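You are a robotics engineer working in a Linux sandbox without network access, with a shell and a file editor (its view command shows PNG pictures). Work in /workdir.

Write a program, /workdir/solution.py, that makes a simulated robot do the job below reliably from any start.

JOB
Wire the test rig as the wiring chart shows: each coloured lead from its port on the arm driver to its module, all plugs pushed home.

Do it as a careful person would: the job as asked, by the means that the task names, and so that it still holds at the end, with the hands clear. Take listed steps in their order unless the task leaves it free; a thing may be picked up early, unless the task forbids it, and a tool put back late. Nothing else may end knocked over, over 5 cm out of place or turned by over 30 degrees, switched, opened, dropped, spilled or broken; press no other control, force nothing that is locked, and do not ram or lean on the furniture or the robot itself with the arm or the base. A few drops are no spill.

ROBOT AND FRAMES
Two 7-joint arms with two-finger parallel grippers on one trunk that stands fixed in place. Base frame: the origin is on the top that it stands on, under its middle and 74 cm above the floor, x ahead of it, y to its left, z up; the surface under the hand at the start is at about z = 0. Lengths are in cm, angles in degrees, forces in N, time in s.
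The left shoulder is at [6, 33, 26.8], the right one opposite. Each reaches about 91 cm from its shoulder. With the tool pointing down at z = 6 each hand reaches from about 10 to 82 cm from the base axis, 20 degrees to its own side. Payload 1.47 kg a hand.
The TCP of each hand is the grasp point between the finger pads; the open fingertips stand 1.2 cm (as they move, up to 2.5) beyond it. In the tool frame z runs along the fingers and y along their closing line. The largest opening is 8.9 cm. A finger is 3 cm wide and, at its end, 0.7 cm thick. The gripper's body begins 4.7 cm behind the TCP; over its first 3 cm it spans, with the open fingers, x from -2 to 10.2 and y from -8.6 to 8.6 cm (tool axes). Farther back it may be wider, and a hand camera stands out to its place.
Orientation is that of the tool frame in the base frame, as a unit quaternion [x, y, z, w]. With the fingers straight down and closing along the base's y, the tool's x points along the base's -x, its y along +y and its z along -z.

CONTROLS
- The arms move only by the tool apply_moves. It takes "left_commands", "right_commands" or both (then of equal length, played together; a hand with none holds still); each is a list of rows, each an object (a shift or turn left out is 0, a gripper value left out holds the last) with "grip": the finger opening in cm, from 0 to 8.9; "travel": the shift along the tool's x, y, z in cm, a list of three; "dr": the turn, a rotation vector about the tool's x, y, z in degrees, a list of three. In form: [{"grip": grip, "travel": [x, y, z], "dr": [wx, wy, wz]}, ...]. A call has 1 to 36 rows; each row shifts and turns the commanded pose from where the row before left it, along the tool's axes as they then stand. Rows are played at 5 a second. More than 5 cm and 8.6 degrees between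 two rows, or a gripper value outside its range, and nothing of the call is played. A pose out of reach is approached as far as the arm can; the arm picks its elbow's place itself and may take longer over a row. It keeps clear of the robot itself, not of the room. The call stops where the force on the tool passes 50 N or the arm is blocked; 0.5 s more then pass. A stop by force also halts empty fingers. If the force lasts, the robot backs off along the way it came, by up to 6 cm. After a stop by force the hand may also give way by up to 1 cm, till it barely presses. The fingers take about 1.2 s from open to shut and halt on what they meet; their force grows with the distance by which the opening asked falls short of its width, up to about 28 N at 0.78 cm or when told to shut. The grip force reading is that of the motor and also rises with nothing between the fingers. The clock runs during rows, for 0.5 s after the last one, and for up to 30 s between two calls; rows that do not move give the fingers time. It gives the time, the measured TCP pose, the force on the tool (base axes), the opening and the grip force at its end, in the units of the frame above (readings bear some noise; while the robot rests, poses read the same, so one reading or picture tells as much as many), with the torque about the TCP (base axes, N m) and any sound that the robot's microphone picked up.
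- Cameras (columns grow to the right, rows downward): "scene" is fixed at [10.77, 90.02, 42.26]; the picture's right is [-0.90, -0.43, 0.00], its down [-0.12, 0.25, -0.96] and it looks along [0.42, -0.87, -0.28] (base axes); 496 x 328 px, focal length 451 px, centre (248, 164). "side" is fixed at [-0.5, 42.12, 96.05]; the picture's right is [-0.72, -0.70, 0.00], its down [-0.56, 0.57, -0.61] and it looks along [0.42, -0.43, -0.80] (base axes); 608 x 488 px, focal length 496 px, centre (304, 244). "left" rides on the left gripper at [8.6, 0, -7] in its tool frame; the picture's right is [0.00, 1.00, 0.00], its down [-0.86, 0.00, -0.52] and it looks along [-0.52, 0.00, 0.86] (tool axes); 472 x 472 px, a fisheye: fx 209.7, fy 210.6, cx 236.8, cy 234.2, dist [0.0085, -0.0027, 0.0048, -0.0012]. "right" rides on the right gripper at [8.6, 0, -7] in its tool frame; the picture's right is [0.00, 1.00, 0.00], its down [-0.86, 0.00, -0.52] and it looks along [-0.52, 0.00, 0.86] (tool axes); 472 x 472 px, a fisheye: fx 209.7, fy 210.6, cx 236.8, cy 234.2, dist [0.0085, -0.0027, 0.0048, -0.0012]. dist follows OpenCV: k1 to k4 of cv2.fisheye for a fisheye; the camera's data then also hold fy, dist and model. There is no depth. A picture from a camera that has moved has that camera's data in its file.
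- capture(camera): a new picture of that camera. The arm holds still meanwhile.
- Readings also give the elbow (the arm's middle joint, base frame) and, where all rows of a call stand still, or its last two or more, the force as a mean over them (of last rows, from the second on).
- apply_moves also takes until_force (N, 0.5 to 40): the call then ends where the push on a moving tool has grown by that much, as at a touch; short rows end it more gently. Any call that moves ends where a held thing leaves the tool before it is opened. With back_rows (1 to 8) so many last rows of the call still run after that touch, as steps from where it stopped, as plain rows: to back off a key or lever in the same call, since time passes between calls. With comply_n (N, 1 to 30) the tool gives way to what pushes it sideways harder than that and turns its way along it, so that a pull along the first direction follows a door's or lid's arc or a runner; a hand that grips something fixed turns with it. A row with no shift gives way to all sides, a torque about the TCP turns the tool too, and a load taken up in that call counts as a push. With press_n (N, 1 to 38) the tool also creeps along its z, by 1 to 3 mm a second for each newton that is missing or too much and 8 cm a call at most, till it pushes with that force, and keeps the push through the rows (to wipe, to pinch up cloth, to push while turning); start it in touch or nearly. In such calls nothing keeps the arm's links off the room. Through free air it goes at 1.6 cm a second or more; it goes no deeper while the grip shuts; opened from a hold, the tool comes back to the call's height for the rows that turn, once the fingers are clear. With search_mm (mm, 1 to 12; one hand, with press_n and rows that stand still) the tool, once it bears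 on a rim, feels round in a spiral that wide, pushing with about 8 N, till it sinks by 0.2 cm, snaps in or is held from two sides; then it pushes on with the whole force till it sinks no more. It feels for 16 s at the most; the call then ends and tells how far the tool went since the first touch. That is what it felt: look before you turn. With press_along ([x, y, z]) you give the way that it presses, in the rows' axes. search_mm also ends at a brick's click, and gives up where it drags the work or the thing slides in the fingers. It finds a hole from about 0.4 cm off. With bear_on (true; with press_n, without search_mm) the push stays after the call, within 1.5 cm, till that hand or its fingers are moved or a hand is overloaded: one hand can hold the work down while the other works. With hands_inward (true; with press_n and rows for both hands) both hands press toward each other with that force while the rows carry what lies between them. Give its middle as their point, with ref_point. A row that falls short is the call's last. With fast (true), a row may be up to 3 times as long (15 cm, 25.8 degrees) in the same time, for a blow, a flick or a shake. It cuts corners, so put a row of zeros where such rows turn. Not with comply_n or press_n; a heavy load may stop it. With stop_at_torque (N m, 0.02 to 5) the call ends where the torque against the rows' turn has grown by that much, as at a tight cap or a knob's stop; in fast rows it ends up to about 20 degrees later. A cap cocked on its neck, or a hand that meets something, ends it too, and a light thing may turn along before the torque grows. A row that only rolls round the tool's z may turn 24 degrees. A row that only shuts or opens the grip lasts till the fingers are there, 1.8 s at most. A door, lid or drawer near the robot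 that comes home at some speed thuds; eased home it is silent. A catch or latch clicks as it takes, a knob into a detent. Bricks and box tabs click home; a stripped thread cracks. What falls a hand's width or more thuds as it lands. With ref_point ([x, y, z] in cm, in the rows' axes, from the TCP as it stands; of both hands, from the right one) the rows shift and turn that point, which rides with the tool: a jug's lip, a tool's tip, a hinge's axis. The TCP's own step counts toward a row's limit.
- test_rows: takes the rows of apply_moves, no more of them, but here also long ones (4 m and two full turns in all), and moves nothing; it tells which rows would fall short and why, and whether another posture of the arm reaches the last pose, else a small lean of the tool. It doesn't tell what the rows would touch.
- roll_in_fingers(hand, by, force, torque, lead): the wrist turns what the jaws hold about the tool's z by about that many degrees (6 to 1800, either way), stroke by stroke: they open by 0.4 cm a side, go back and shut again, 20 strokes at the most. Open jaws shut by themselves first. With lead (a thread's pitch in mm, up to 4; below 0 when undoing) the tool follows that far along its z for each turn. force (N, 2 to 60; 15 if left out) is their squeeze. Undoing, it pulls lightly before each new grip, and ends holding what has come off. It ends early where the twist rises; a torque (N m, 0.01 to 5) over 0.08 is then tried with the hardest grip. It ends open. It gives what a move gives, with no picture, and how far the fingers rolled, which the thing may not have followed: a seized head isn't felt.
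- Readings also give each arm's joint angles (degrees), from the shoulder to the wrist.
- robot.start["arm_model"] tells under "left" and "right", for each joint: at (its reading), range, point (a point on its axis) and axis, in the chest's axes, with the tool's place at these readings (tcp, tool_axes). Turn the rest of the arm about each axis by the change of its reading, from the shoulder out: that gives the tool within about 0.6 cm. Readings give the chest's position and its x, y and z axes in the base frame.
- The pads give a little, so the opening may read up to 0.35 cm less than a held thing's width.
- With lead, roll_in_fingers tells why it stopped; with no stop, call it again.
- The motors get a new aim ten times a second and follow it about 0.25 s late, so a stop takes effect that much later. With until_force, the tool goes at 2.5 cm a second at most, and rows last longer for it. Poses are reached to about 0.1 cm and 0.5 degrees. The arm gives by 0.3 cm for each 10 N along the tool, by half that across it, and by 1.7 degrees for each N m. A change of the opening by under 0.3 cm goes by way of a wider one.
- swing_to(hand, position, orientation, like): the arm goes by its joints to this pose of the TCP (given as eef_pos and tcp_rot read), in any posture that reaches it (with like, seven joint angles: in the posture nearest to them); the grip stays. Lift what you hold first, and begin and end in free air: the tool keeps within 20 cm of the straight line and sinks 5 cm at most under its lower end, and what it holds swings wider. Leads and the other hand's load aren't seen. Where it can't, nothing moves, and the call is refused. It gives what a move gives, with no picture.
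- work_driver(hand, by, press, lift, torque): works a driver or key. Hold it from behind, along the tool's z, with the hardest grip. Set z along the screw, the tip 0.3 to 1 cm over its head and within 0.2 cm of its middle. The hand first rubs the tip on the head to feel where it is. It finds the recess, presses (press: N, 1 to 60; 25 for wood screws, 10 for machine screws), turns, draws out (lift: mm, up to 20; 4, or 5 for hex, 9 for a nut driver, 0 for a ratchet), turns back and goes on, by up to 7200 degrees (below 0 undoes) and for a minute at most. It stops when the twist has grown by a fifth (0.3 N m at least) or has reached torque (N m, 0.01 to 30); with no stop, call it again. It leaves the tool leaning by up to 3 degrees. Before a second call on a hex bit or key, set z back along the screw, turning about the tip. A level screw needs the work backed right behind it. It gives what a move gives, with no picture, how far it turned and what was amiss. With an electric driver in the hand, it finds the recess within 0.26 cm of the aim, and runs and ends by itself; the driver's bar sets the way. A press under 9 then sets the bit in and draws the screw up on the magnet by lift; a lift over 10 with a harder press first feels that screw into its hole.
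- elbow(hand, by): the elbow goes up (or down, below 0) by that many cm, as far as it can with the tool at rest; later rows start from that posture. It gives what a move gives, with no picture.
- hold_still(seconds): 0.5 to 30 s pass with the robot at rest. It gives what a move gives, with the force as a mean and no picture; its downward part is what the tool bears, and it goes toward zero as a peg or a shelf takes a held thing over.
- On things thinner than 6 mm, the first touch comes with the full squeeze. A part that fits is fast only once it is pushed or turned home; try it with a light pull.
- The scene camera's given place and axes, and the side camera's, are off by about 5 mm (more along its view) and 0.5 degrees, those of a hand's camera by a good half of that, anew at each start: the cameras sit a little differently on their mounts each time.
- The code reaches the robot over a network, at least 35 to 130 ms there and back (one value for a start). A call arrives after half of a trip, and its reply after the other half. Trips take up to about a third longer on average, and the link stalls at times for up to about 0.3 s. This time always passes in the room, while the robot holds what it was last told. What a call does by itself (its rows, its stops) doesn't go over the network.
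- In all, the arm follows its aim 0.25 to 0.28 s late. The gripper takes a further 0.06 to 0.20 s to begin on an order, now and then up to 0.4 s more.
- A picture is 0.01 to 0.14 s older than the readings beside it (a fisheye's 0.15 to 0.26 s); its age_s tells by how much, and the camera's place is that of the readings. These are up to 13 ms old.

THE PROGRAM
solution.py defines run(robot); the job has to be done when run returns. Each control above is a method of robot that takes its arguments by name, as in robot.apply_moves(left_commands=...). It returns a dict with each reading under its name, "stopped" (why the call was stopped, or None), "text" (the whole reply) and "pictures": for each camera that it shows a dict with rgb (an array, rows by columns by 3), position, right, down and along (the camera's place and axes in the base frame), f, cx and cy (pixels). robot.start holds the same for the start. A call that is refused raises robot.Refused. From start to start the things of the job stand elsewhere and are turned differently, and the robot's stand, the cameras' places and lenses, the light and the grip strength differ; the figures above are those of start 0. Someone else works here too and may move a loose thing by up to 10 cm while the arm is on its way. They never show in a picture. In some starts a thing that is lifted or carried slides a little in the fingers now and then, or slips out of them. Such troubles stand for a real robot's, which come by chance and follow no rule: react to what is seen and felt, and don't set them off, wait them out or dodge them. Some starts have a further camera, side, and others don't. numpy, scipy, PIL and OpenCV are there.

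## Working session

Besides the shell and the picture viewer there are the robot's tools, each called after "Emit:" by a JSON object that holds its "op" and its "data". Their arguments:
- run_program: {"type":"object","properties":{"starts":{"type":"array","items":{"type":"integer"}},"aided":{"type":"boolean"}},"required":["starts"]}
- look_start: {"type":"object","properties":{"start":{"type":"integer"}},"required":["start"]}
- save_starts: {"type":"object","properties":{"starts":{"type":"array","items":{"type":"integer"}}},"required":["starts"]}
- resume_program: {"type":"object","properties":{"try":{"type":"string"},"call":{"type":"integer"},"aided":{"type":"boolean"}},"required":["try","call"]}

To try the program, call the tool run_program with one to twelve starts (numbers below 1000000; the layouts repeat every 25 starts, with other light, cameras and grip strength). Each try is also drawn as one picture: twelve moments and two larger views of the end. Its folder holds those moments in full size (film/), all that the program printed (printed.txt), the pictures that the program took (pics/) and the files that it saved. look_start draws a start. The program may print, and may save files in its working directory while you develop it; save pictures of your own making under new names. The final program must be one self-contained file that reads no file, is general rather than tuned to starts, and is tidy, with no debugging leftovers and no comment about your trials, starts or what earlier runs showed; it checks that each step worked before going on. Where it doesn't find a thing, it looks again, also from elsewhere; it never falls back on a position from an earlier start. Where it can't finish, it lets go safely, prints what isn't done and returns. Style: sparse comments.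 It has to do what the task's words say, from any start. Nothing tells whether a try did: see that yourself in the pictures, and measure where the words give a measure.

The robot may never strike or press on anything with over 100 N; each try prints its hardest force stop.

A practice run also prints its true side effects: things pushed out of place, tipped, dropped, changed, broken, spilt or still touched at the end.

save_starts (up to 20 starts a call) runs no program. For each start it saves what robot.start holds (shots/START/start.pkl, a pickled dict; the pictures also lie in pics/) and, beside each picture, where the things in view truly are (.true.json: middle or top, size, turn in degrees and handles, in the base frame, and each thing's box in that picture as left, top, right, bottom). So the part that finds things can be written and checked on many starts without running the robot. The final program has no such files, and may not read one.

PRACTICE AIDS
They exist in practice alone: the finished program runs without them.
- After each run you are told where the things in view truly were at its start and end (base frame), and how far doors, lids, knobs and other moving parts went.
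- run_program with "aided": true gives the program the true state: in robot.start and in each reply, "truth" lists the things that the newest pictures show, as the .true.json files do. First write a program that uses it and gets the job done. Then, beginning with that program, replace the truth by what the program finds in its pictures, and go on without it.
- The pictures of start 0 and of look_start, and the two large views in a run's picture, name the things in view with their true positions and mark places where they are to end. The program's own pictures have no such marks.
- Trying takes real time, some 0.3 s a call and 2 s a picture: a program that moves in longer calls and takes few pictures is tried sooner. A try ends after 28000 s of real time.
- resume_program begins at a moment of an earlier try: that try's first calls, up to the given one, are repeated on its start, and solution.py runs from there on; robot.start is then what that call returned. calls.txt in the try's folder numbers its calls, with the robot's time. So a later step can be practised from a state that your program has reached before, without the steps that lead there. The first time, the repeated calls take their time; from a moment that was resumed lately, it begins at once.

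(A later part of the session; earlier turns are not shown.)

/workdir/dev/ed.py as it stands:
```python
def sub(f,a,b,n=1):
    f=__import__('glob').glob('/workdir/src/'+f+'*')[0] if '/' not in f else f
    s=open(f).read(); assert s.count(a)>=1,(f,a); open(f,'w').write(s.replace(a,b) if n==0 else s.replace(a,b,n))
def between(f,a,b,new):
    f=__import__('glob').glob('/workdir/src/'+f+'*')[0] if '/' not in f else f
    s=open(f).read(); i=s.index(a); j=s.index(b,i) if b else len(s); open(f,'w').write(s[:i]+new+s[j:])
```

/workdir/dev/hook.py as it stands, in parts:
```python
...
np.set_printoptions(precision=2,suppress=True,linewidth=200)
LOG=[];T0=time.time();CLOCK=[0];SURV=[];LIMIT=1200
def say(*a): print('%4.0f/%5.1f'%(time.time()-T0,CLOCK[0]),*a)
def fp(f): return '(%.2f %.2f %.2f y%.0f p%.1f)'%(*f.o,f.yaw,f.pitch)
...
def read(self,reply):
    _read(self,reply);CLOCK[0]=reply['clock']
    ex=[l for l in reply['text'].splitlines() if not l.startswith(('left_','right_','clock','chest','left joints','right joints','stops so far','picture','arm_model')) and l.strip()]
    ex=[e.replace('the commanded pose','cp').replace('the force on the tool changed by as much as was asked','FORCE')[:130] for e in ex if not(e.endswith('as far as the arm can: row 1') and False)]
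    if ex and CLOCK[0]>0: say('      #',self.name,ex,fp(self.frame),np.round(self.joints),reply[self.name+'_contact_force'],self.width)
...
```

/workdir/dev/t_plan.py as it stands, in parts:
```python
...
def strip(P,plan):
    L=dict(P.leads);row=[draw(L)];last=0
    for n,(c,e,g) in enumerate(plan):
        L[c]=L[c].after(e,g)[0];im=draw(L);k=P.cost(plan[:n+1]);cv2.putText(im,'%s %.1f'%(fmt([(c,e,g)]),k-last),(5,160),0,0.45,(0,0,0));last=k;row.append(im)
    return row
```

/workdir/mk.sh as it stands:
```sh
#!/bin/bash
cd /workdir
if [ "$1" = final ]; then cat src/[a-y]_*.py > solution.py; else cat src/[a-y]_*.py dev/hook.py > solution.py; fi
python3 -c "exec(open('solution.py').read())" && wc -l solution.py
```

View /workdir/v/b.png

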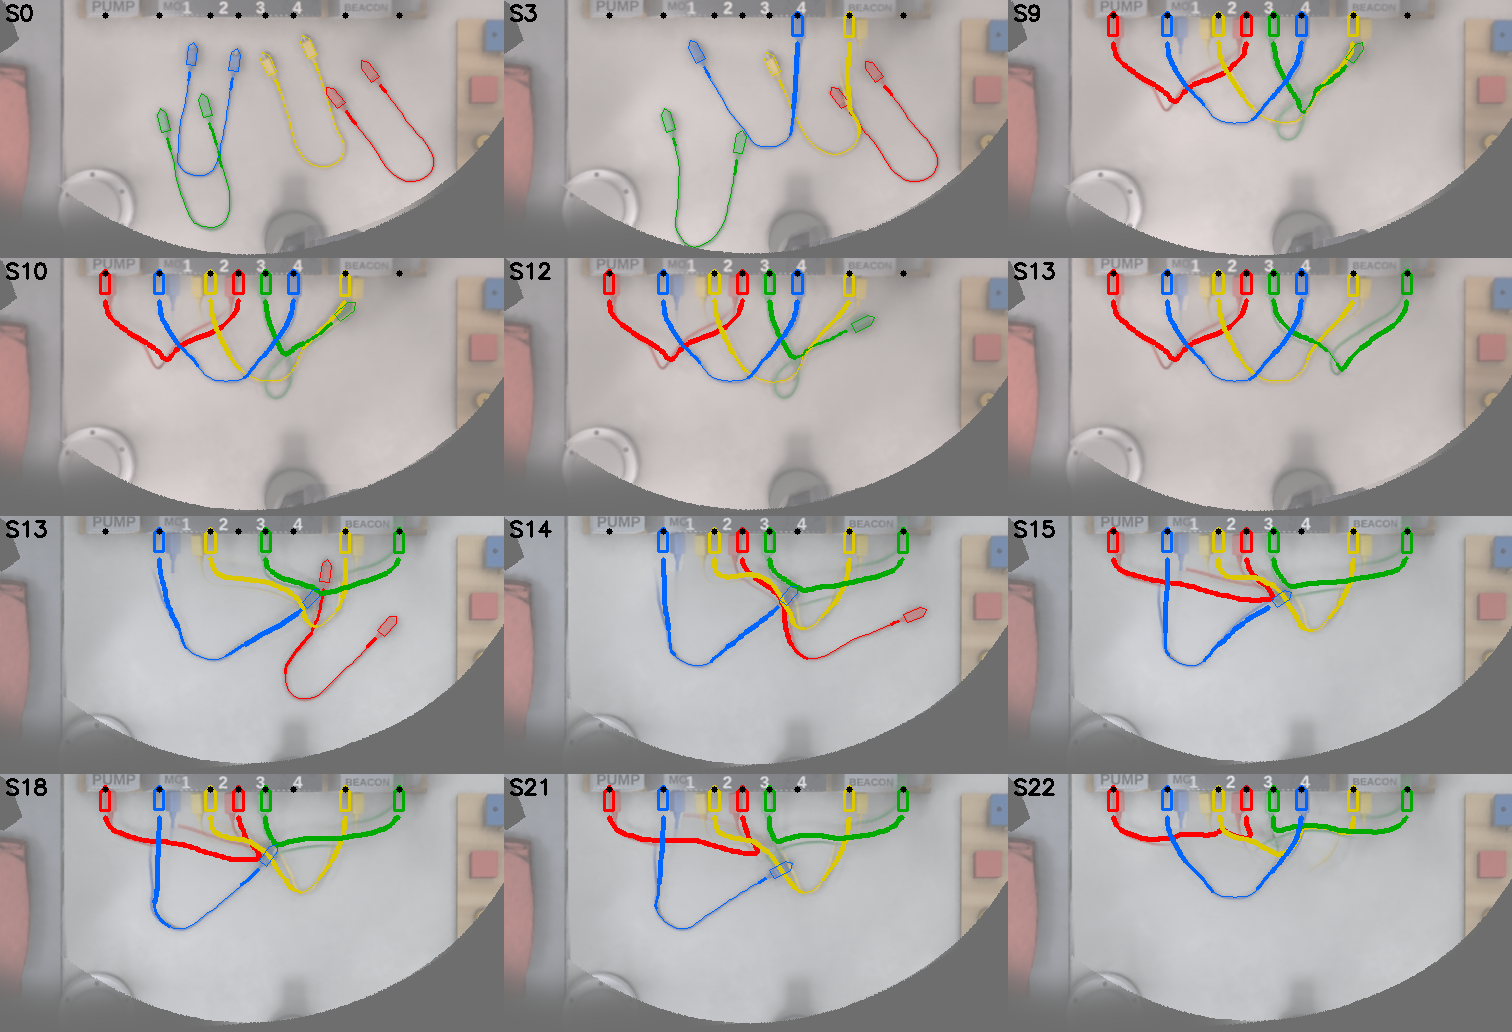

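```bash
cd /workdir; python3 - <<'E'
exec(open('dev/ed.py').read())
f='/workdir/dev/hook.py'
sub(f,"def say(*a): print('%4.0f/%5.1f'%(time.time()-T0,CLOCK[0]),*a)","OUT=open('log.txt','w') if 'NOLOG' not in globals() else None\ndef say(*a): print('%4.0f/%5.1f'%(time.time()-T0,CLOCK[0]),*a,file=OUT,flush=True)")
sub(f,"LIMIT=1200","LIMIT=1500")
sub('/workdir/mk.sh',"python3 -c \"exec","python3 -c \"NOLOG=1;exec")
E
cat > dev/sum.sh <<'E'
#!/bin/bash
for d in /workdir/runs/$1*; do echo "## $d $(tail -1 $d/printed.txt)"; python3 - $d/log.txt ${2:-190} <<'P'
import sys,re
line='';W=int(sys.argv[2]);last=''
for l in open(sys.argv[1]):
    l=l.rstrip();t=l[:10].split('/')[-1].strip();r=l[10:].strip()
    if l.startswith('        ') and '#' not in l[:20]: continue
    m=re.search(r"===== \('(\w)\w+', (\d), (.*)\) (\w+)",l)
    if m:
        line+=' %s%s>%s%s'%(m[1],m[2],m[3].replace(' ',''),'' if m[4]=='True' else '!');continue
    if re.search(r'find_rig|read_chart \{|adjust|fit_plug|check_hold True|take True|carry True|press 1|insert True|__init__ S\d+ True|heard: snap|ways \[\(\(1.95, 0, -0.3, 0\)|straighten|improve',l):
        if 'improve' in l and not last: last=1;print('  ',r[:W])
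        if '__init__' in l: line+=' '+r.split()[1]
        continue
    if line: print('  ',line);line=''
    r=r.replace('left hand out of reach, approached as far as the arm can','OOR').replace("; cp now lies on the row's line, as far along as the tool got",'').replace('stopped in row ','stop').replace(' (left hand)','')
    print(t,re.sub(' +',' ',r)[:W])
print('  ',line,'end',t)
P
done
E
./mk.sh
```

```text
1453 solution.py
```

Emit:
{"op": "run_program", "data": {"starts": [203,209,218,215], "aided": true}}

```text
start 203: the program ran to its end; ended at 495 s after 307 calls; force stops 0; side effects: none; picture: runs/016_start203/film.png
truly, at the start (base frame, cm): yellow lead middle [30.2, 8.1, 0.3]; yellow plug middle [42.4, 8.9, 0.8], turned -103.0 degrees; yellow plug middle [40.7, 1.9, 0.8], turned -103.0 degrees; red lead middle [29.3, -5.5, 0.3]; red plug middle [41.2, -2.9, 0.8], turned -95.0 degrees; red plug middle [40.6, -10.1, 0.8], turned -95.0 degrees; green lead middle [23.3, 30.1, 0.3]; green plug middle [34.3, 35.5, 0.8], turned -81.0 degrees; green plug middle [35.4, 28.4, 0.8], turned -81.0 degrees; blue lead middle [33.0, 25.5, 0.3]; blue plug middle [45.2, 29.6, 0.8], turned -116.0 degrees; blue plug middle [42.0, 23.1, 0.8], turned -116.0 degrees; rubber pad middle [35.0, -25.8, 1.4], turned -90.0 degrees; clamp plate middle [43.0, -32.0, 2.3], turned -90.0 degrees; vacuum pump middle [35.0, -32.8, 3.8], turned -90.0 degrees
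truly, at the end (base frame, cm): yellow lead middle [35.8, 8.0, 2.0]; yellow plug middle [45.9, 18.9, 4.0], turned -90.0 degrees; yellow plug middle [46.0, -3.5, 4.1], turned -90.0 degrees; red lead middle [36.8, 25.4, 3.1]; red plug middle [45.9, 14.3, 4.1], turned -90.0 degrees; red plug middle [45.9, 36.5, 4.1], turned -90.0 degrees; green lead middle [35.7, -1.4, 2.2]; green plug middle [45.9, 9.7, 4.1], turned -90.0 degrees; green plug middle [45.9, -12.5, 4.1], turned -90.0 degrees; blue lead middle [36.7, 14.5, 2.3]; blue plug middle [45.9, 27.5, 4.1], turned -90.0 degrees; blue plug middle [46.0, 5.1, 4.0], turned -90.0 degrees; relay middle [35.0, -39.0, 2.4], turned -90.0 degrees; vacuum pump middle [35.0, -32.8, 3.8], turned -90.0 degrees; thumb nut middle [26.7, -38.2, 1.5], turned -90.0 degrees; pump chassis middle [31.0, -57.0, 4.1], turned -90.0 degrees
All leads are plugged in as the chart shows.

start 209: the program ran to its end; ended at 671 s after 374 calls; force stops 0; side effects: none; picture: runs/016_start209/film.png
truly, at the start (base frame, cm): yellow lead middle [29.1, -1.5, 0.3]; yellow plug middle [37.3, 6.2, 0.8], turned -72.0 degrees; yellow plug middle [39.6, -0.6, 0.8], turned -72.0 degrees; red lead middle [11.6, -6.0, 0.3]; red plug middle [21.7, 0.8, 0.8], turned -73.0 degrees; red plug middle [23.8, -6.1, 0.8], turned -73.0 degrees; green lead middle [26.6, 28.3, 0.3]; green plug middle [38.4, 31.5, 0.8], turned -92.0 degrees; green plug middle [38.1, 24.3, 0.8], turned -92.0 degrees; blue lead middle [18.3, 6.8, 0.3]; blue plug middle [28.8, 13.2, 0.8], turned -76.0 degrees; blue plug middle [30.5, 6.2, 0.8], turned -76.0 degrees; folded red t-shirt middle [24.0, 53.8, 3.1], turned -89.0 degrees; folded red t-shirt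 middle [24.3, 54.2, 1.0], turned -91.0 degrees
truly, at the end (base frame, cm): yellow lead middle [31.4, 1.8, 2.0]; yellow plug middle [40.9, 13.8, 4.0], turned -88.0 degrees; yellow plug middle [40.9, -8.5, 4.0], turned -91.0 degrees; red lead middle [30.7, 20.5, 2.1]; red plug middle [40.9, 31.5, 4.1], turned -90.0 degrees; red plug middle [40.9, 9.3, 4.0], turned -91.0 degrees; green lead middle [32.4, -6.3, 3.1]; green plug middle [41.0, -17.5, 4.1], turned -90.0 degrees; green plug middle [40.9, 4.7, 4.1], turned -90.0 degrees; blue lead middle [30.7, 11.0, 2.1]; blue plug middle [40.9, 22.5, 4.1], turned -90.0 degrees; blue plug middle [41.0, 0.1, 4.0], turned -90.0 degrees; relay middle [30.0, -44.0, 2.4], turned -90.0 degrees; vacuum pump middle [30.0, -37.8, 3.8], turned -90.0 degrees; clamp plate middle [38.0, -37.0, 2.3], turned -90.0 degrees; large parts board middle [29.5, -37.0, 1.0], turned -90.0 degrees
All leads are plugged in as the chart shows.

start 218: the program ran to its end; ended at 1545 s after 839 calls; force stops 0; side effects: none; picture: runs/016_start218/film.png
truly, at the start (base frame, cm): yellow lead middle [14.1, -1.3, 0.4]; yellow plug middle [24.2, 5.6, 0.8], turned -68.0 degrees; yellow plug middle [25.9, -0.2, 0.8], turned -71.0 degrees; red lead middle [15.6, -5.9, 0.4]; red plug middle [27.7, -7.3, 0.8], turned -114.0 degrees; red plug middle [24.9, -13.8, 0.8], turned -113.0 degrees; green lead middle [18.3, 22.9, 0.4]; green plug middle [26.4, 31.8, 0.8], turned -59.0 degrees; green plug middle [30.3, 25.7, 0.8], turned -65.0 degrees; blue lead middle [22.3, 23.2, 0.4]; blue plug middle [34.0, 19.2, 0.8], turned -127.0 degrees; blue plug middle [29.4, 13.3, 0.8], turned -122.0 degrees; folded red t-shirt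 middle [19.0, 53.8, 3.1], turned -89.0 degrees; folded red t-shirt middle [19.3, 54.2, 1.0], turned -91.0 degrees
truly, at the end (base frame, cm): yellow lead middle [20.7, 18.7, 1.6]; yellow plug middle [35.9, 13.9, 4.0], turned -90.0 degrees; yellow plug middle [19.4, 9.1, 0.9], turned -141.0 degrees; red lead middle [8.9, 18.1, 0.5]; red plug middle [16.2, 10.5, 0.8], turned -170.0 degrees; red plug middle [11.9, 5.1, 0.8], turned -148.0 degrees; green lead middle [14.4, 25.1, 0.4]; green plug middle [21.2, 35.0, 0.8], turned -66.0 degrees; green plug middle [25.3, 25.9, 1.1], turned -112.0 degrees; blue lead middle [21.0, 22.2, 1.3]; blue plug middle [35.9, 22.5, 4.1], turned -90.0 degrees; blue plug middle [26.0, 12.8, 0.8], turned -116.0 degrees; leaflet middle [50.9, -62.0, 15.4], turned -90.0 degrees; clamp plate middle [33.0, -37.0, 2.3], turned -90.0 degrees; relay middle [25.0, -44.0, 2.4], turned -90.0 degrees; vacuum pump middle [25.0, -37.8, 3.8], turned -90.0 degrees
Stopped: debug time limit
Not done: yellow, red, green, blue.

start 215: the program ran to its end; ended at 493 s after 294 calls; force stops 0; side effects: none; picture: runs/016_start215/film.png
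truly, at the start (base frame, cm): yellow lead middle [26.9, 3.4, 0.4]; yellow plug middle [37.0, 10.3, 0.8], turned -71.0 degrees; yellow plug middle [39.2, 3.1, 0.8], turned -75.0 degrees; red lead middle [28.4, -16.7, 0.3]; red plug middle [37.6, -9.0, 0.8], turned -64.0 degrees; red plug middle [40.7, -15.5, 0.8], turned -64.0 degrees; green lead middle [26.6, 31.0, 0.3]; green plug middle [36.3, 38.5, 0.8], turned -70.0 degrees; green plug middle [38.8, 31.7, 0.8], turned -70.0 degrees; blue lead middle [33.5, 14.1, 0.3]; blue plug middle [41.6, 23.4, 0.8], turned -57.0 degrees; blue plug middle [45.2, 17.2, 0.8], turned -57.0 degrees; folded red t-shirt middle [29.0, 58.8, 3.1], turned -89.0 degrees; folded red t-shirt middle [29.3, 59.2, 1.0], turned -91.0 degrees; rubber pad middle [35.0, -25.8, 1.4], turned -90.0 degrees; thumb nut middle [26.7, -25.8, 1.5], turned -90.0 degrees
truly, at the end (base frame, cm): yellow lead middle [35.8, 7.8, 1.9]; yellow plug middle [45.9, 18.9, 4.1], turned -90.0 degrees; yellow plug middle [46.0, -3.5, 4.1], turned -90.0 degrees; red lead middle [36.5, 25.1, 3.7]; red plug middle [45.9, 14.3, 4.1], turned -90.0 degrees; red plug middle [45.9, 36.5, 4.1], turned -90.0 degrees; green lead middle [36.6, -1.2, 3.6]; green plug middle [45.9, -12.5, 4.1], turned -90.0 degrees; green plug middle [45.9, 9.7, 4.0], turned -90.0 degrees; blue lead middle [35.7, 16.2, 2.0]; blue plug middle [45.9, 27.5, 4.0], turned -89.0 degrees; blue plug middle [45.9, 5.1, 4.1], turned -91.0 degrees; relay middle [35.0, -39.0, 2.4], turned -90.0 degrees; vacuum pump middle [35.0, -32.8, 3.8], turned -90.0 degrees; thumb nut middle [26.7, -38.2, 1.5], turned -90.0 degrees; pump chassis middle [31.0, -57.0, 4.1], turned -90.0 degrees
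All leads are plugged in as the chart shows.
```

```bash
cd /workdir && ls && cat dev/sum.sh && ls tries 2>/dev/null | tail -20; wc -l src/*
```

```text
dev
mk.sh
pics
runs
shots
solution.py
src
src_old
src_old2
src_old3
start0
v
#!/bin/bash
for d in /workdir/runs/$1*; do echo "## $d $(tail -1 $d/printed.txt)"; python3 - $d/log.txt ${2:-190} <<'P'
import sys,re
line='';W=int(sys.argv[2]);last=''
for l in open(sys.argv[1]):
    l=l.rstrip();t=l[:10].split('/')[-1].strip();r=l[10:].strip()
    if l.startswith('        ') and '#' not in l[:20]: continue
    m=re.search(r"===== \('(\w)\w+', (\d), (.*)\) (\w+)",l)
    if m:
        line+=' %s%s>%s%s'%(m[1],m[2],m[3].replace(' ',''),'' if m[4]=='True' else '!');continue
    if re.search(r'find_rig|read_chart \{|adjust|fit_plug|check_hold True|take True|carry True|press 1|insert True|__init__ S\d+ True|heard: snap|ways \[\(\(1.95, 0, -0.3, 0\)|straighten|improve',l):
        if 'improve' in l and not last: last=1;print('  ',r[:W])
        if '__init__' in l: line+=' '+r.split()[1]
        continue
    if line: print('  ',line);line=''
    r=r.replace('left hand out of reach, approached as far as the arm can','OOR').replace("; cp now lies on the row's line, as far along as the tool got",'').replace('stopped in row ','stop').replace(' (left hand)','')
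    print(t,re.sub(' +',' ',r)[:W])
print('  ',line,'end',t)
P
done
  173 src/a_core.py
   86 src/b_rig.py
   68 src/b_zchart.py
   91 src/c_plug.py
  189 src/d_bench.py
  127 src/e_hand.py
   74 src/f_grasp.py
  206 src/g_plan.py
  378 src/h_job.py
 1392 total
```

```bash
cd /workdir && ls runs; dev/sum.sh 016_start218
```

```text
003_start0
004_start0
005_start0
006_start11
006_start2
007_start11
008_start11
009_start15
010_start15
011_start3
012_start0
013_start108
014_start113
014_start122
015_start3
016_start203
016_start209
016_start215
016_start218
## /workdir/runs/016_start218 Not done: yellow, red, green, blue.
   improve 27.1 (5.7) g1>(-19.5,15.5) y0>6 b0>5 b1>1 r1>(-19.5,11) y1>2 r0>3 g1>4 g0>7 r1>0
    S0
50.4 ways [((1.7, -15, -0.22, 0), (-19.5, 15.5))]
92.7 # left ["OOR: row 3 (row 3: the arm would meet the robot's body; short by 1.7 cm and 0"] (-20.25 16.09 5.58 y-40 p-14.8) [ 97. -79. -74. 172. -62. 91. -131.] [0.4, -0.2, 0.1] 1.6
95.4 # left ["OOR: row 1 (row 1: the arm would meet the robot's body; short by 1.6 cm and 0"] (-20.25 16.10 5.63 y-40 p-14.8) [ 48. -37. -10. 178. -7. 54. -174.] [0.0, 1.0, 0.1] 1.6
96.2 # left ["OOR: row 1 (row 1: the arm would meet the robot's body; short by 1.6 cm and 0"] (-20.25 16.11 5.62 y-40 p-14.8) [ 48. -37. -10. 178. -7. 54. -174.] [0.2, 0.5, 0.7] 1.6
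96.2 move SHORT want (-20.32 16.19 3.97 y-40 p-14.8) got (-20.25 16.11 5.62 y-40 p-14.8) [ 48. -37. -10. 178. -7. 54. -174.]
96.2 carry False hand (-20.25 16.11 5.62 y-40 p-14.8) [ 48 -37 -10 178 -7 54 -174] w=1.60 plug (-19.42 15.43 3.45 y-40 p-0.0)
97.9 # left ["OOR: row 1 (row 1: the arm would meet the robot's body; short by 0.5 cm and 0"] (-20.25 16.11 5.62 y-40 p-14.8) [ 48. -37. -10. 178. -7. 54. -174.] [-0.4, -0.8, -0.6] 1.6
98.7 # left ["OOR: row 1 (row 1: the arm would meet the robot's body; short by 0.5 cm and 0"] (-20.25 16.11 5.62 y-40 p-14.8) [ 48. -37. -10. 178. -7. 54. -174.] [0.4, 1.1, -0.3] 1.6
99.5 # left ["OOR: row 1 (row 1: the arm would meet the robot's body; short by 0.5 cm and 0"] (-20.25 16.11 5.62 y-40 p-14.8) [ 48. -37. -10. 178. -7. 54. -174.] [0.0, 0.9, -0.2] 1.6
99.5 move SHORT want (-20.25 16.12 3.02 y-40 p-14.8) got (-20.25 16.11 5.62 y-40 p-14.8) [ 48. -37. -10. 178. -7. 54. -174.]
    g1>(-19.5,15.5)!
103.8 # left ["OOR: row 1 (row 1: the arm would meet the robot's body; short by 3.3 cm and 0"] (-20.28 16.15 12.39 y-40 p-14.9) [ 96. -79. -55. 168. -43. 96. -133.] [-0.3, 0.0, -0.2] 2.38
105.3 # left ['OOR: row 1'] (-20.31 16.15 12.38 y-40 p-15.0) [ 57. -52. -17. 172. -12. 75. -168.] [-0.3, 0.5, -0.1] 2.38
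106.1 # left ["OOR: row 1 (row 1: the arm would meet the robot's body; short by 3.5 cm and 0"] (-20.30 16.15 12.78 y-40 p-14.9) [ 57. -53. -17. 171. -12. 76. -168.] [-0.2, 0.4, -0.1] 2.38
106.9 # left ["OOR: row 1 (row 1: the arm would meet the robot's body; short by 3.8 cm and 0"] (-20.30 16.16 12.77 y-40 p-15.0) [ 57. -53. -17. 171. -12. 76. -168.] [0.3, -0.4, -2.1] 2.38
106.9 move SHORT want (-20.27 16.15 24.00 y-40 p-14.6) got (-20.30 16.16 12.77 y-40 p-15.0) [ 57. -53. -17. 171. -12. 76. -168.]
    S1 y1>2 S2
178.5 ways [((2.4, 15, -0.22, 0), 1), ((2.9, 0, -0.3, 0), 1)]
200.7 # left ["OOR: row 7 (row 7: the arm would meet the robot's body; short by 4.0 cm and 0"] (-6.13 13.91 12.45 y-30 p15.1) [ -94. 89. 114. 168. -77. 84. -134.] [-0.3, 0.7, -0.7] 3.2
201.7 # left ['OOR: row 1'] (-6.12 13.93 12.45 y-30 p15.1) [ -95. 86. 115. 169. -75. 80. -135.] [-0.1, -0.1, 0.1] 3.2
202.5 # left ["OOR: row 1 (row 1: the arm would meet the robot's body; short by 4.2 cm and 0"] (-6.13 13.92 12.45 y-30 p15.1) [ -95. 86. 115. 169. -75. 80. -135.] [0.5, -0.5, 0.0] 3.2
203.4 # left ['OOR: row 1'] (-6.12 13.92 12.45 y-30 p15.1) [ -95. 86. 115. 169. -75. 80. -135.] [-0.1, -0.2, 0.7] 3.2
204.2 # left ["OOR: row 1 (row 1: the arm would meet the robot's body; short by 4.0 cm and 0"] (-6.12 13.92 12.45 y-30 p15.1) [ -95. 86. 115. 169. -75. 80. -135.] [-0.7, 0.0, 0.5] 3.2
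204.2 move SHORT want (-6.16 13.71 8.28 y-31 p15.0) got (-6.12 13.92 12.45 y-30 p15.1) [ -95. 86. 115. 169. -75. 80. -135.]
204.2 take False hand (-6.12 13.92 12.45 y-30 p15.1) [ -95 86 115 169 -75 80 -135] w=3.20
    b1>1! S3 r0>(-5,-20) S4 r0>(-5,-24.5) S5 r0>(-15,-29) S6
372.9 ways [((2.4, 15, -0.22, 0), 1), ((2.9, 0, -0.3, 0), 1)]
397.5 # left ["OOR: row 7 (row 7: the arm would meet the robot's body; short by 4.0 cm and 0"] (-6.30 13.85 12.09 y-31 p14.7) [ -94. 89. 114. 168. -77. 84. -134.] [0.2, 0.7, 0.7] 3.14
398.4 # left ['OOR: row 1'] (-6.29 13.85 12.10 y-31 p14.8) [ -94. 89. 114. 169. -77. 84. -134.] [-0.6, 0.1, 0.8] 3.14
399.2 # left ["OOR: row 1 (row 1: the arm would meet the robot's body; short by 3.6 cm and 0"] (-6.28 13.85 12.10 y-31 p14.8) [ -94. 89. 114. 169. -77. 84. -134.] [-0.3, 0.0, -0.7] 3.14
400.2 # left ['OOR: row 1'] (-6.28 13.85 12.10 y-31 p14.8) [ -94. 89. 114. 169. -77. 84. -134.] [0.6, -0.1, -0.5] 3.14
401.0 # left ["OOR: row 1 (row 1: the arm would meet the robot's body; short by 3.9 cm and 0"] (-6.28 13.85 12.10 y-31 p14.8) [ -94. 89. 114. 169. -77. 84. -134.] [0.1, 0.1, -0.6] 3.14
401.0 move SHORT want (-6.16 13.71 8.28 y-31 p15.0) got (-6.28 13.85 12.10 y-31 p14.8) [ -94. 89. 114. 169. -77. 84. -134.]
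401.0 take False hand (-6.28 13.85 12.10 y-31 p14.8) [ -94 89 114 169 -77 84 -134] w=3.14
    b1>1! S7
422.6 ways [((2.4, 15, -0.22, 0), 1), ((2.9, 0, -0.3, 0), 1)]
449.1 # left ["stop6: FORCE"] (-7.93 14.72 2.54 y-28 p0.2) [ -84. 66. 93. 164. -80. 68. -130.] [0.6, 1.3, 0.9] 1.75
458.7 tug None hand (-12.19 14.67 8.82 y2 p0.2) [-127 43 150 174 -27 48 -128] w=1.84
    b1>1! S8
515.7 # left ["stop2: FORCE"] (-7.05 -24.97 3.07 y10 p0.2) [ 56. 34. 10. 105. -8. 42. -100.] [0.2, 0.5, 0.0] 1.62
    r0>(-5,-24.5) S9 r0>(-5,-20) S10 r0>(-5,-24.5) S11
629.3 ways []
658.8 # left ["stop4: FORCE"] (-16.37 -8.10 2.53 y-40 p-0.0) [ 68. 7. -2. 149. 0. 24. -154.] [0.9, 0.8, 0.0] 1.83
667.9 tug None hand (-16.36 -2.20 8.62 y-18 p0.1) [ 65 -14 -3 158 -1 36 -135] w=1.76
    y0>6! S12
683.8 ways []
700.5 # left ["stop6: FORCE"] (-20.25 0.74 2.56 y-49 p-0.0) [ 58. -9. 10. 168. 4. 21. -166.] [0.2, -0.1, 0.9] 1.75
709.2 tug None hand (-24.25 2.68 8.80 y-49 p0.1) [ 64 -33 11 172 9 41 -162] w=1.85
    y0>6! S13
753.0 # left ["stop2: FORCE"] (-6.77 -20.23 2.97 y10 p-0.1) [ 55. 28. 7. 116. -5. 37. -104.] [-1.0, -0.3, 1.3] 1.59
    r0>(-5,-20) S14 r0>(-9,-29) S15
811.0 ways []
837.2 # left ["stop4: FORCE"] (-16.57 -6.48 2.87 y-14 p0.0) [ 52. 4. 13. 152. -2. 24. -127.] [-0.5, 1.2, 1.9] 1.81
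848.4 tug None hand (-20.70 -0.57 8.85 y-35 p-0.1) [ 57 -22 12 164 7 38 -152] w=1.83
    y0>6! S16
864.6 ways []
879.5 # left ["stop3: FORCE"] (-16.17 -3.27 4.10 y-34 p0.3) [ 32. -4. 31. 158. 4. 26. -154.] [1.3, -0.6, 1.0] 1.86
884.0 tug None hand (-16.21 -3.22 10.20 y-34 p0.1) [ 36 -16 28 155 12 40 -160] w=1.79
    r1>(-19.5,-7)! S17
902.9 ways []
925.7 # left ["stop3: FORCE"] (-22.78 1.03 2.88 y-54 p0.2) [ 65. -12. 7. 170. 5. 22. -167.] [-1.1, 0.4, 1.4] 1.81
930.2 tug None hand (-22.71 1.18 8.98 y-54 p0.2) [ 66 -28 6 168 4 39 -166] w=1.81
    y0>6! S18
949.3 ways []
970.1 # left ["stop3: FORCE"] (-21.64 0.08 2.90 y-57 p-0.2) [ 69. -9. -0. 168. 0. 22. -168.] [-0.7, 1.4, 1.3] 1.81
978.7 tug None hand (-23.66 4.06 8.76 y-41 p0.3) [ 68 -36 3 174 2 42 -152] w=1.79
    y0>6! S19
998.4 ways []
1023. 7 # left ["stop4: FORCE"] (-21.02 1.56 2.52 y-50 p-0.1) [ 68. -11. -2. 170. -0. 21. -164.] [-0.1, 0.3, 1.1] 1.78
1039. 8 tug None hand (-27.11 7.32 8.92 y-51 p-0.0) [ 116 -69 -53 177 -52 71 -117] w=1.78
    y0>6! __init__
1059. 8 ways []
1082. 0 # left ["stop4: FORCE"] (-22.80 3.48 2.54 y-56 p0.1) [ 72. -16. -4. 175. -4. 21. -164.] [0.2, -0.6, 1.2] 1.81
1090. 6 tug None hand (-20.71 7.63 9.11 y-56 p0.3) [ 74 -46 -20 177 -19 49 -163] w=1.82
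    y0>6! __init__
1110. 8 ways [((1.7, -15, -0.22, 0), (-15, 29))]
1133. 6 # left ['OOR: row 1'] (-16.19 25.05 10.56 y28 p-15.1) [ 27. -57. -38. 174. -23. 72. -134.] [-0.5, 0.4, 0.2] 1.59
1138. 0 # left ["stop2: FORCE"] (-16.24 29.28 2.89 y-10 p-15.3) [ 40. -43. -64. 175. -52. 60. -160.] [0.3, 0.2, 0.0] 1.59
    g0>(-5,24.5) __init__
1159. 2 ways []
1180. 4 # left ["stop4: FORCE"] (-19.85 6.32 2.53 y-52 p-0.1) [ 70. -19. -15. 177. -13. 22. -164.] [0.5, -0.5, 0.5] 1.83
1190. 2 tug None hand (-28.14 6.39 9.20 y-52 p0.4) [ 103 -55 -32 178 -32 56 -130] w=1.86
    y0>6! __init__
1209. 7 ways []
1246. 5 tug None hand (-22.24 8.00 8.90 y-71 p0.2) [ 90 -55 -38 177 -37 57 -163] w=1.76
    y0>6! __init__ b1>1 __init__
1315. 0 ways []
1329. 6 # left ["OOR: row 7 (row 7: the arm would meet the robot's body; short by 3.0 cm and 0"] (-22.20 8.21 11.55 y-68 p-0.2) [ -82. 64. 138. 174. -40. 69. -154.] [0.5, 0.0, 1.0] 1.76
1330. 8 # left ['OOR: row 1'] (-22.21 8.20 11.54 y-68 p-0.1) [-100. 55. 159. 176. -21. 60. -170.] [0.1, 0.6, 0.0] 1.76
1336. 0 # left ["OOR: row 4 (row 4: the arm would meet the robot's body; short by 1.0 cm and 0"] (-22.34 7.73 4.93 y-68 p0.0) [-104. 36. 159. 181. -21. 35. -171.] [0.0, -0.4, 0.0] 0.02
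1337. 0 # left ['OOR: row 1'] (-22.34 7.73 4.93 y-68 p0.0) [-104. 36. 159. 181. -21. 35. -171.] [0.1, 0.2, -0.2] 0.02
1337. 8 # left ["OOR: row 1 (row 1: the arm would meet the robot's body; short by 1.0 cm and 0"] (-22.34 7.73 4.93 y-68 p0.0) [-104. 36. 159. 181. -21. 35. -171.] [1.1, 0.0, -1.2] 0.02
1338. 7 # left ['OOR: row 1'] (-22.33 7.73 4.93 y-68 p0.0) [-104. 36. 159. 181. -21. 35. -171.] [0.1, -0.3, -0.5] 0.02
1339. 5 # left ["OOR: row 1 (row 1: the arm would meet the robot's body; short by 0.9 cm and 0"] (-22.34 7.73 4.93 y-68 p0.0) [-104. 36. 159. 181. -21. 35. -171.] [0.5, -0.6, 0.5] 0.02
1339. 5 move SHORT want (-22.28 7.95 4.01 y-68 p0.0) got (-22.34 7.73 4.93 y-68 p0.0) [-104. 36. 159. 181. -21. 35. -171.]
1340. 3 # left ["OOR: row 1 (row 1: the arm would meet the robot's body; short by 0.5 cm and 0"] (-22.34 7.73 4.93 y-68 p0.0) [-104. 36. 159. 181. -21. 35. -171.] [0.1, -0.6, -0.1] 0.02
1341. 2 # left ['OOR: row 1'] (-22.34 7.73 4.93 y-68 p0.0) [-104. 36. 159. 181. -21. 35. -171.] [0.5, -0.6, 0.2] 0.02
1342. 1 # left ["OOR: row 1 (row 1: the arm would meet the robot's body; short by 0.4 cm and 0"] (-22.34 7.73 4.93 y-68 p0.0) [-104. 36. 159. 181. -21. 35. -171.] [0.1, -0.2, -0.7] 0.02
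1343. 0 # left ['OOR: row 1'] (-22.34 7.73 4.93 y-68 p0.0) [-104. 36. 159. 181. -21. 35. -171.] [-0.6, -0.2, -0.9] 0.02
1343. 8 # left ["OOR: row 1 (row 1: the arm would meet the robot's body; short by 0.5 cm and 0"] (-22.34 7.73 4.93 y-68 p0.0) [-104. 36. 159. 181. -21. 35. -171.] [0.4, 1.2, 0.3] 0.02
1343. 8 move SHORT want (-22.28 7.95 4.01 y-68 p0.0) got (-22.34 7.73 4.93 y-68 p0.0) [-104. 36. 159. 181. -21. 35. -171.]
1345. 8 # left ["OOR: row 1 (row 1: the arm would meet the robot's body; short by 0.3 cm and 0"] (-22.32 7.76 4.94 y-68 p0.0) [-104. 36. 159. 181. -21. 36. -171.] [0.2, -0.4, 0.1] 1.79
1346. 7 # left ['OOR: row 1'] (-22.32 7.76 4.94 y-68 p0.0) [-104. 36. 159. 181. -21. 36. -171.] [-0.3, 0.4, -0.6] 1.79
1347. 5 # left ["OOR: row 1 (row 1: the arm would meet the robot's body; short by 0.3 cm and 0"] (-22.32 7.76 4.94 y-68 p0.0) [-104. 36. 159. 181. -21. 36. -171.] [0.6, -0.1, 0.4] 1.79
1348. 5 # left ['OOR: row 1'] (-22.32 7.76 4.94 y-68 p0.0) [-104. 36. 159. 181. -21. 36. -171.] [0.6, -0.2, 0.6] 1.79
1349. 3 # left ["OOR: row 1 (row 1: the arm would meet the robot's body; short by 0.4 cm and 0"] (-22.32 7.76 4.94 y-68 p0.0) [-104. 36. 159. 181. -21. 36. -171.] [0.4, 1.0, 0.3] 1.79
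1349. 3 move SHORT want (-22.28 7.95 2.51 y-68 p0.0) got (-22.32 7.76 4.94 y-68 p0.0) [-104. 36. 159. 181. -21. 36. -171.]
1353. 8 tug None hand (-22.20 7.69 11.12 y-68 p0.4) [ -95 55 153 176 -26 59 -165] w=1.78
    y0>6! __init__
1375. 2 ways []
1389. 0 # left ["OOR: row 7 (row 7: the arm would meet the robot's body; short by 3.1 cm and 0"] (-22.46 8.04 11.68 y-67 p-0.1) [ -80. 65. 137. 174. -41. 70. -152.] [0.3, -0.1, 0.4] 1.78
1390. 3 # left ['OOR: row 1'] (-22.45 8.02 11.59 y-67 p-0.1) [-106. 54. 166. 176. -13. 58. -174.] [0.6, -0.5, 0.6] 1.78
1396. 3 # left ["OOR: row 4 (row 4: the arm would meet the robot's body; short by 0.8 cm and 0"] (-22.23 7.95 4.94 y-67 p-0.2) [-104. 37. 158. 181. -22. 36. -170.] [-0.3, -0.8, -0.3] 0.0
1397. 2 # left ['OOR: row 1'] (-22.23 7.95 4.95 y-67 p-0.2) [-104. 37. 158. 181. -22. 36. -170.] [-0.6, -0.3, 0.7] 0.0
1398. 0 # left ["OOR: row 1 (row 1: the arm would meet the robot's body; short by 0.9 cm and 0"] (-22.22 7.95 4.95 y-67 p-0.2) [-104. 37. 158. 181. -22. 36. -170.] [0.4, 0.0, -1.0] 0.0
1398. 9 # left ['OOR: row 1'] (-22.22 7.95 4.95 y-67 p-0.2) [-104. 37. 158. 181. -22. 36. -170.] [-0.1, 0.3, -0.3] 0.0
1399. 7 # left ["OOR: row 1 (row 1: the arm would meet the robot's body; short by 0.9 cm and 0"] (-22.23 7.95 4.95 y-67 p-0.2) [-104. 37. 158. 181. -22. 36. -170.] [0.1, 0.0, 0.8] 0.0
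1399. 7 move SHORT want (-22.28 7.94 4.06 y-67 p0.0) got (-22.23 7.95 4.95 y-67 p-0.2) [-104. 37. 158. 181. -22. 36. -170.]
1400. 5 # left ["OOR: row 1 (row 1: the arm would meet the robot's body; short by 0.4 cm and 0"] (-22.23 7.95 4.95 y-67 p-0.2) [-104. 37. 158. 181. -22. 36. -170.] [-0.1, -0.3, 0.5] 0.0
1401. 5 # left ['OOR: row 1'] (-22.23 7.95 4.95 y-67 p-0.2) [-104. 37. 158. 181. -22. 36. -170.] [0.1, -0.5, 0.2] 0.0
1402. 3 # left ["OOR: row 1 (row 1: the arm would meet the robot's body; short by 0.4 cm and 0"] (-22.23 7.95 4.95 y-67 p-0.2) [-104. 37. 158. 181. -22. 36. -170.] [-0.2, -0.3, -0.1] 0.0
1403. 2 # left ['OOR: row 1'] (-22.23 7.95 4.95 y-67 p-0.2) [-104. 37. 158. 181. -22. 36. -170.] [-0.1, -0.2, -0.6] 0.0
1404. 0 # left ["OOR: row 1 (row 1: the arm would meet the robot's body; short by 0.5 cm and 0"] (-22.23 7.95 4.95 y-67 p-0.2) [-104. 37. 158. 181. -22. 36. -170.] [0.0, -0.8, -0.4] 0.0
1404. 0 move SHORT want (-22.28 7.94 4.06 y-67 p0.0) got (-22.23 7.95 4.95 y-67 p-0.2) [-104. 37. 158. 181. -22. 36. -170.]
1406. 0 # left ["OOR: row 1 (row 1: the arm would meet the robot's body; short by 0.3 cm and 0"] (-22.23 7.95 4.94 y-67 p-0.2) [-104. 37. 158. 181. -22. 36. -170.] [0.2, 0.5, 0.1] 1.81
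1406. 9 # left ['OOR: row 1'] (-22.23 7.95 4.94 y-67 p-0.2) [-104. 37. 158. 181. -22. 36. -170.] [0.0, -0.5, 0.7] 1.81
1407. 8 # left ["OOR: row 1 (row 1: the arm would meet the robot's body; short by 0.4 cm and 0"] (-22.23 7.95 4.94 y-67 p-0.2) [-104. 37. 158. 181. -22. 36. -170.] [-0.1, 0.1, 0.1] 1.81
1408. 7 # left ['OOR: row 1'] (-22.23 7.95 4.94 y-67 p-0.2) [-104. 37. 158. 181. -22. 36. -170.] [-1.0, 0.9, 0.6] 1.81
1409. 5 # left ["OOR: row 1 (row 1: the arm would meet the robot's body; short by 0.4 cm and 0"] (-22.23 7.95 4.94 y-67 p-0.2) [-104. 37. 158. 181. -22. 36. -170.] [-0.5, -0.1, -0.5] 1.81
1409. 5 move SHORT want (-22.28 7.94 2.53 y-67 p0.0) got (-22.23 7.95 4.94 y-67 p-0.2) [-104. 37. 158. 181. -22. 36. -170.]
1414. 0 tug None hand (-22.39 8.03 11.00 y-67 p0.0) [ -96 56 153 176 -26 59 -165] w=1.82
    y0>6! __init__
1436. 5 ways []
1449. 8 # left ["OOR: row 7 (row 7: the arm would meet the robot's body; short by 3.1 cm and 0"] (-22.29 7.86 11.52 y-68 p-0.2) [ -80. 64. 137. 173. -41. 69. -153.] [-0.3, -0.6, -0.9] 1.81
1451. 0 # left ['OOR: row 1'] (-22.29 7.86 11.52 y-68 p-0.1) [ -99. 54. 158. 175. -21. 59. -169.] [-0.6, 0.5, -0.1] 1.81
1456. 5 # left ["OOR: row 4 (row 4: the arm would meet the robot's body; short by 1.0 cm and 0"] (-22.34 7.90 4.97 y-68 p0.2) [-104. 37. 159. 181. -22. 36. -171.] [-1.1, -0.4, 0.3] 0.0
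1457. 4 # left ['OOR: row 1'] (-22.33 7.90 4.99 y-68 p0.2) [-104. 37. 159. 181. -22. 36. -171.] [-0.1, 0.1, -0.1] 0.0
1458. 2 # left ["OOR: row 1 (row 1: the arm would meet the robot's body; short by 1.0 cm and 0"] (-22.33 7.90 4.98 y-68 p0.2) [-104. 37. 159. 181. -22. 36. -171.] [0.4, 0.4, -0.5] 0.0
1459. 2 # left ['OOR: row 1'] (-22.33 7.90 4.98 y-68 p0.2) [-104. 37. 159. 181. -22. 36. -171.] [-0.3, 0.8, 0.7] 0.0
1460. 0 # left ["OOR: row 1 (row 1: the arm would meet the robot's body; short by 1.0 cm and 0"] (-22.33 7.90 4.98 y-68 p0.2) [-104. 37. 159. 181. -22. 36. -171.] [-0.1, -0.2, 0.7] 0.0
1460. 0 move SHORT want (-22.27 7.91 4.00 y-68 p0.0) got (-22.33 7.90 4.98 y-68 p0.2) [-104. 37. 159. 181. -22. 36. -171.]
1460. 8 # left ["OOR: row 1 (row 1: the arm would meet the robot's body; short by 0.5 cm and 0"] (-22.33 7.90 4.98 y-68 p0.2) [-104. 37. 159. 181. -22. 36. -171.] [0.2, 0.5, 0.7] 0.0
1461. 7 # left ['OOR: row 1'] (-22.33 7.90 4.98 y-68 p0.2) [-104. 37. 159. 181. -22. 36. -171.] [-0.2, 0.2, -0.4] 0.0
1462. 5 # left ["OOR: row 1 (row 1: the arm would meet the robot's body; short by 0.5 cm and 0"] (-22.33 7.90 4.98 y-68 p0.2) [-104. 37. 159. 181. -22. 36. -171.] [0.3, 0.9, -0.1] 0.0
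1463. 4 # left ['OOR: row 1'] (-22.33 7.90 4.98 y-68 p0.2) [-104. 37. 159. 181. -22. 36. -171.] [0.8, 1.5, 0.0] 0.0
1464. 2 # left ["OOR: row 1 (row 1: the arm would meet the robot's body; short by 0.5 cm and 0"] (-22.33 7.90 4.98 y-68 p0.2) [-104. 37. 159. 181. -22. 36. -171.] [0.3, -0.4, 0.1] 0.0
1464. 2 move SHORT want (-22.27 7.91 4.00 y-68 p0.0) got (-22.33 7.90 4.98 y-68 p0.2) [-104. 37. 159. 181. -22. 36. -171.]
1466. 3 # left ["OOR: row 1 (row 1: the arm would meet the robot's body; short by 0.4 cm and 0"] (-22.33 7.90 4.98 y-68 p0.2) [-104. 37. 159. 181. -22. 36. -171.] [-0.2, 0.5, 0.0] 1.79
1467. 2 # left ['OOR: row 1'] (-22.33 7.90 4.98 y-68 p0.2) [-104. 37. 159. 181. -22. 36. -171.] [-0.3, -0.3, 0.3] 1.79
1468. 0 # left ["OOR: row 1 (row 1: the arm would meet the robot's body; short by 0.4 cm and 0"] (-22.33 7.90 4.98 y-68 p0.2) [-104. 37. 159. 181. -22. 36. -171.] [-0.8, 0.3, -0.6] 1.79
1468. 9 # left ['OOR: row 1'] (-22.33 7.90 4.98 y-68 p0.2) [-104. 37. 159. 181. -22. 36. -171.] [0.7, 0.6, 0.1] 1.79
1469. 8 # left ["OOR: row 1 (row 1: the arm would meet the robot's body; short by 0.3 cm and 0"] (-22.33 7.90 4.98 y-68 p0.2) [-104. 37. 159. 181. -22. 36. -171.] [0.0, 0.3, 0.0] 1.79
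1469. 8 move SHORT want (-22.27 7.91 2.52 y-68 p0.0) got (-22.33 7.90 4.98 y-68 p0.2) [-104. 37. 159. 181. -22. 36. -171.]
1474. 0 tug None hand (-22.38 8.00 11.17 y-68 p0.3) [ -96 56 153 176 -26 60 -166] w=1.79
    y0>6! __init__
1494. 4 ways []
1508. 1 # left ["OOR: row 7 (row 7: the arm would meet the robot's body; short by 2.8 cm and 0"] (-22.43 8.62 11.68 y-66 p-0.0) [ -85. 65. 142. 175. -37. 69. -155.] [0.3, -0.4, -0.1] 1.83
1509. 3 # left ['OOR: row 1'] (-22.43 8.61 11.67 y-66 p-0.0) [-102. 57. 160. 177. -19. 61. -170.] [-0.7, -0.2, 0.0] 1.83
1513. 8 # left ["OOR: row 1 (row 1: the arm would meet the robot's body; short by 0.5 cm and 0"] (-23.88 7.82 7.73 y-66 p-0.1) [ -98. 49. 156. 180. -24. 49. -164.] [-0.4, -0.3, -0.4] 0.0
1514. 8 # left ['OOR: row 1'] (-23.87 7.85 7.73 y-66 p-0.2) [-103. 48. 165. 181. -15. 47. -169.] [-0.3, -0.1, 0.6] 0.0
1515. 7 # left ["OOR: row 1 (row 1: the arm would meet the robot's body; short by 0.4 cm and 0"] (-23.94 7.79 7.01 y-66 p-0.1) [-100. 46. 160. 181. -20. 45. -166.] [0.6, -0.2, -0.1] 0.0
1516. 6 # left ['OOR: row 1'] (-23.95 7.80 7.01 y-66 p-0.1) [-100. 46. 160. 181. -20. 45. -166.] [-1.1, -0.7, -0.1] 0.0
1517. 4 # left ["OOR: row 1 (row 1: the arm would meet the robot's body; short by 0.7 cm and 0"] (-23.91 7.83 6.91 y-66 p-0.0) [-100. 46. 159. 181. -22. 45. -166.] [-1.1, -0.4, -0.5] 0.0
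1517. 4 move SHORT want (-23.88 7.92 3.95 y-66 p0.0) got (-23.91 7.83 6.91 y-66 p-0.0) [-100. 46. 159. 181. -22. 45. -166.]
1518. 2 # left ["OOR: row 1 (row 1: the arm would meet the robot's body; short by 0.6 cm and 0"] (-23.92 7.82 6.92 y-66 p-0.0) [-100. 46. 159. 181. -22. 45. -166.] [0.2, 0.5, 1.5] 0.0
1519. 1 # left ['OOR: row 1'] (-23.92 7.82 6.92 y-66 p-0.0) [-100. 46. 159. 181. -22. 45. -166.] [-0.2, 0.7, -0.2] 0.0
1519. 9 # left ["OOR: row 1 (row 1: the arm would meet the robot's body; short by 0.7 cm and 0"] (-23.92 7.82 6.92 y-66 p-0.0) [-100. 46. 159. 181. -22. 45. -166.] [-0.7, -0.6, 0.4] 0.0
1520. 8 # left ['OOR: row 1'] (-23.92 7.82 6.92 y-66 p-0.0) [-100. 46. 159. 181. -22. 45. -166.] [0.3, 0.5, -0.9] 0.0
1521. 7 # left ["OOR: row 1 (row 1: the arm would meet the robot's body; short by 0.7 cm and 0"] (-23.92 7.82 6.92 y-66 p-0.0) [-100. 46. 159. 181. -22. 45. -166.] [-0.1, -0.2, -0.4] 0.0
1521. 7 move SHORT want (-22.51 8.52 3.95 y-66 p0.0) got (-23.92 7.82 6.92 y-66 p-0.0) [-100. 46. 159. 181. -22. 45. -166.]
1523. 7 # left ["OOR: row 1 (row 1: the arm would meet the robot's body; short by 0.4 cm and 0"] (-23.92 7.82 6.92 y-66 p-0.0) [-100. 46. 159. 181. -22. 45. -166.] [-0.3, -0.1, -0.6] 1.83
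1524. 6 # left ['OOR: row 1'] (-23.92 7.82 6.92 y-66 p-0.0) [-100. 46. 159. 181. -22. 45. -166.] [-1.0, -0.7, 0.2] 1.83
1525. 4 # left ["OOR: row 1 (row 1: the arm would meet the robot's body; short by 0.4 cm and 0"] (-23.92 7.82 6.92 y-66 p-0.0) [-100. 46. 159. 181. -22. 45. -166.] [0.0, 0.1, 0.4] 1.83
1526. 4 # left ['OOR: row 1'] (-23.92 7.82 6.92 y-66 p-0.0) [-100. 46. 159. 181. -22. 45. -166.] [-0.4, 0.0, -0.3] 1.83
1527. 2 # left ["OOR: row 1 (row 1: the arm would meet the robot's body; short by 0.4 cm and 0"] (-23.92 7.82 6.92 y-66 p-0.0) [-100. 46. 159. 181. -22. 45. -166.] [0.8, 0.1, -0.1] 1.83
1527. 2 move SHORT want (-22.51 8.52 2.55 y-66 p0.0) got (-23.92 7.82 6.92 y-66 p-0.0) [-100. 46. 159. 181. -22. 45. -166.]
1531. 5 tug None hand (-24.02 7.94 12.99 y-66 p0.3) [ -90 62 154 175 -25 66 -159] w=1.83
    y0>6! end 1536.
```

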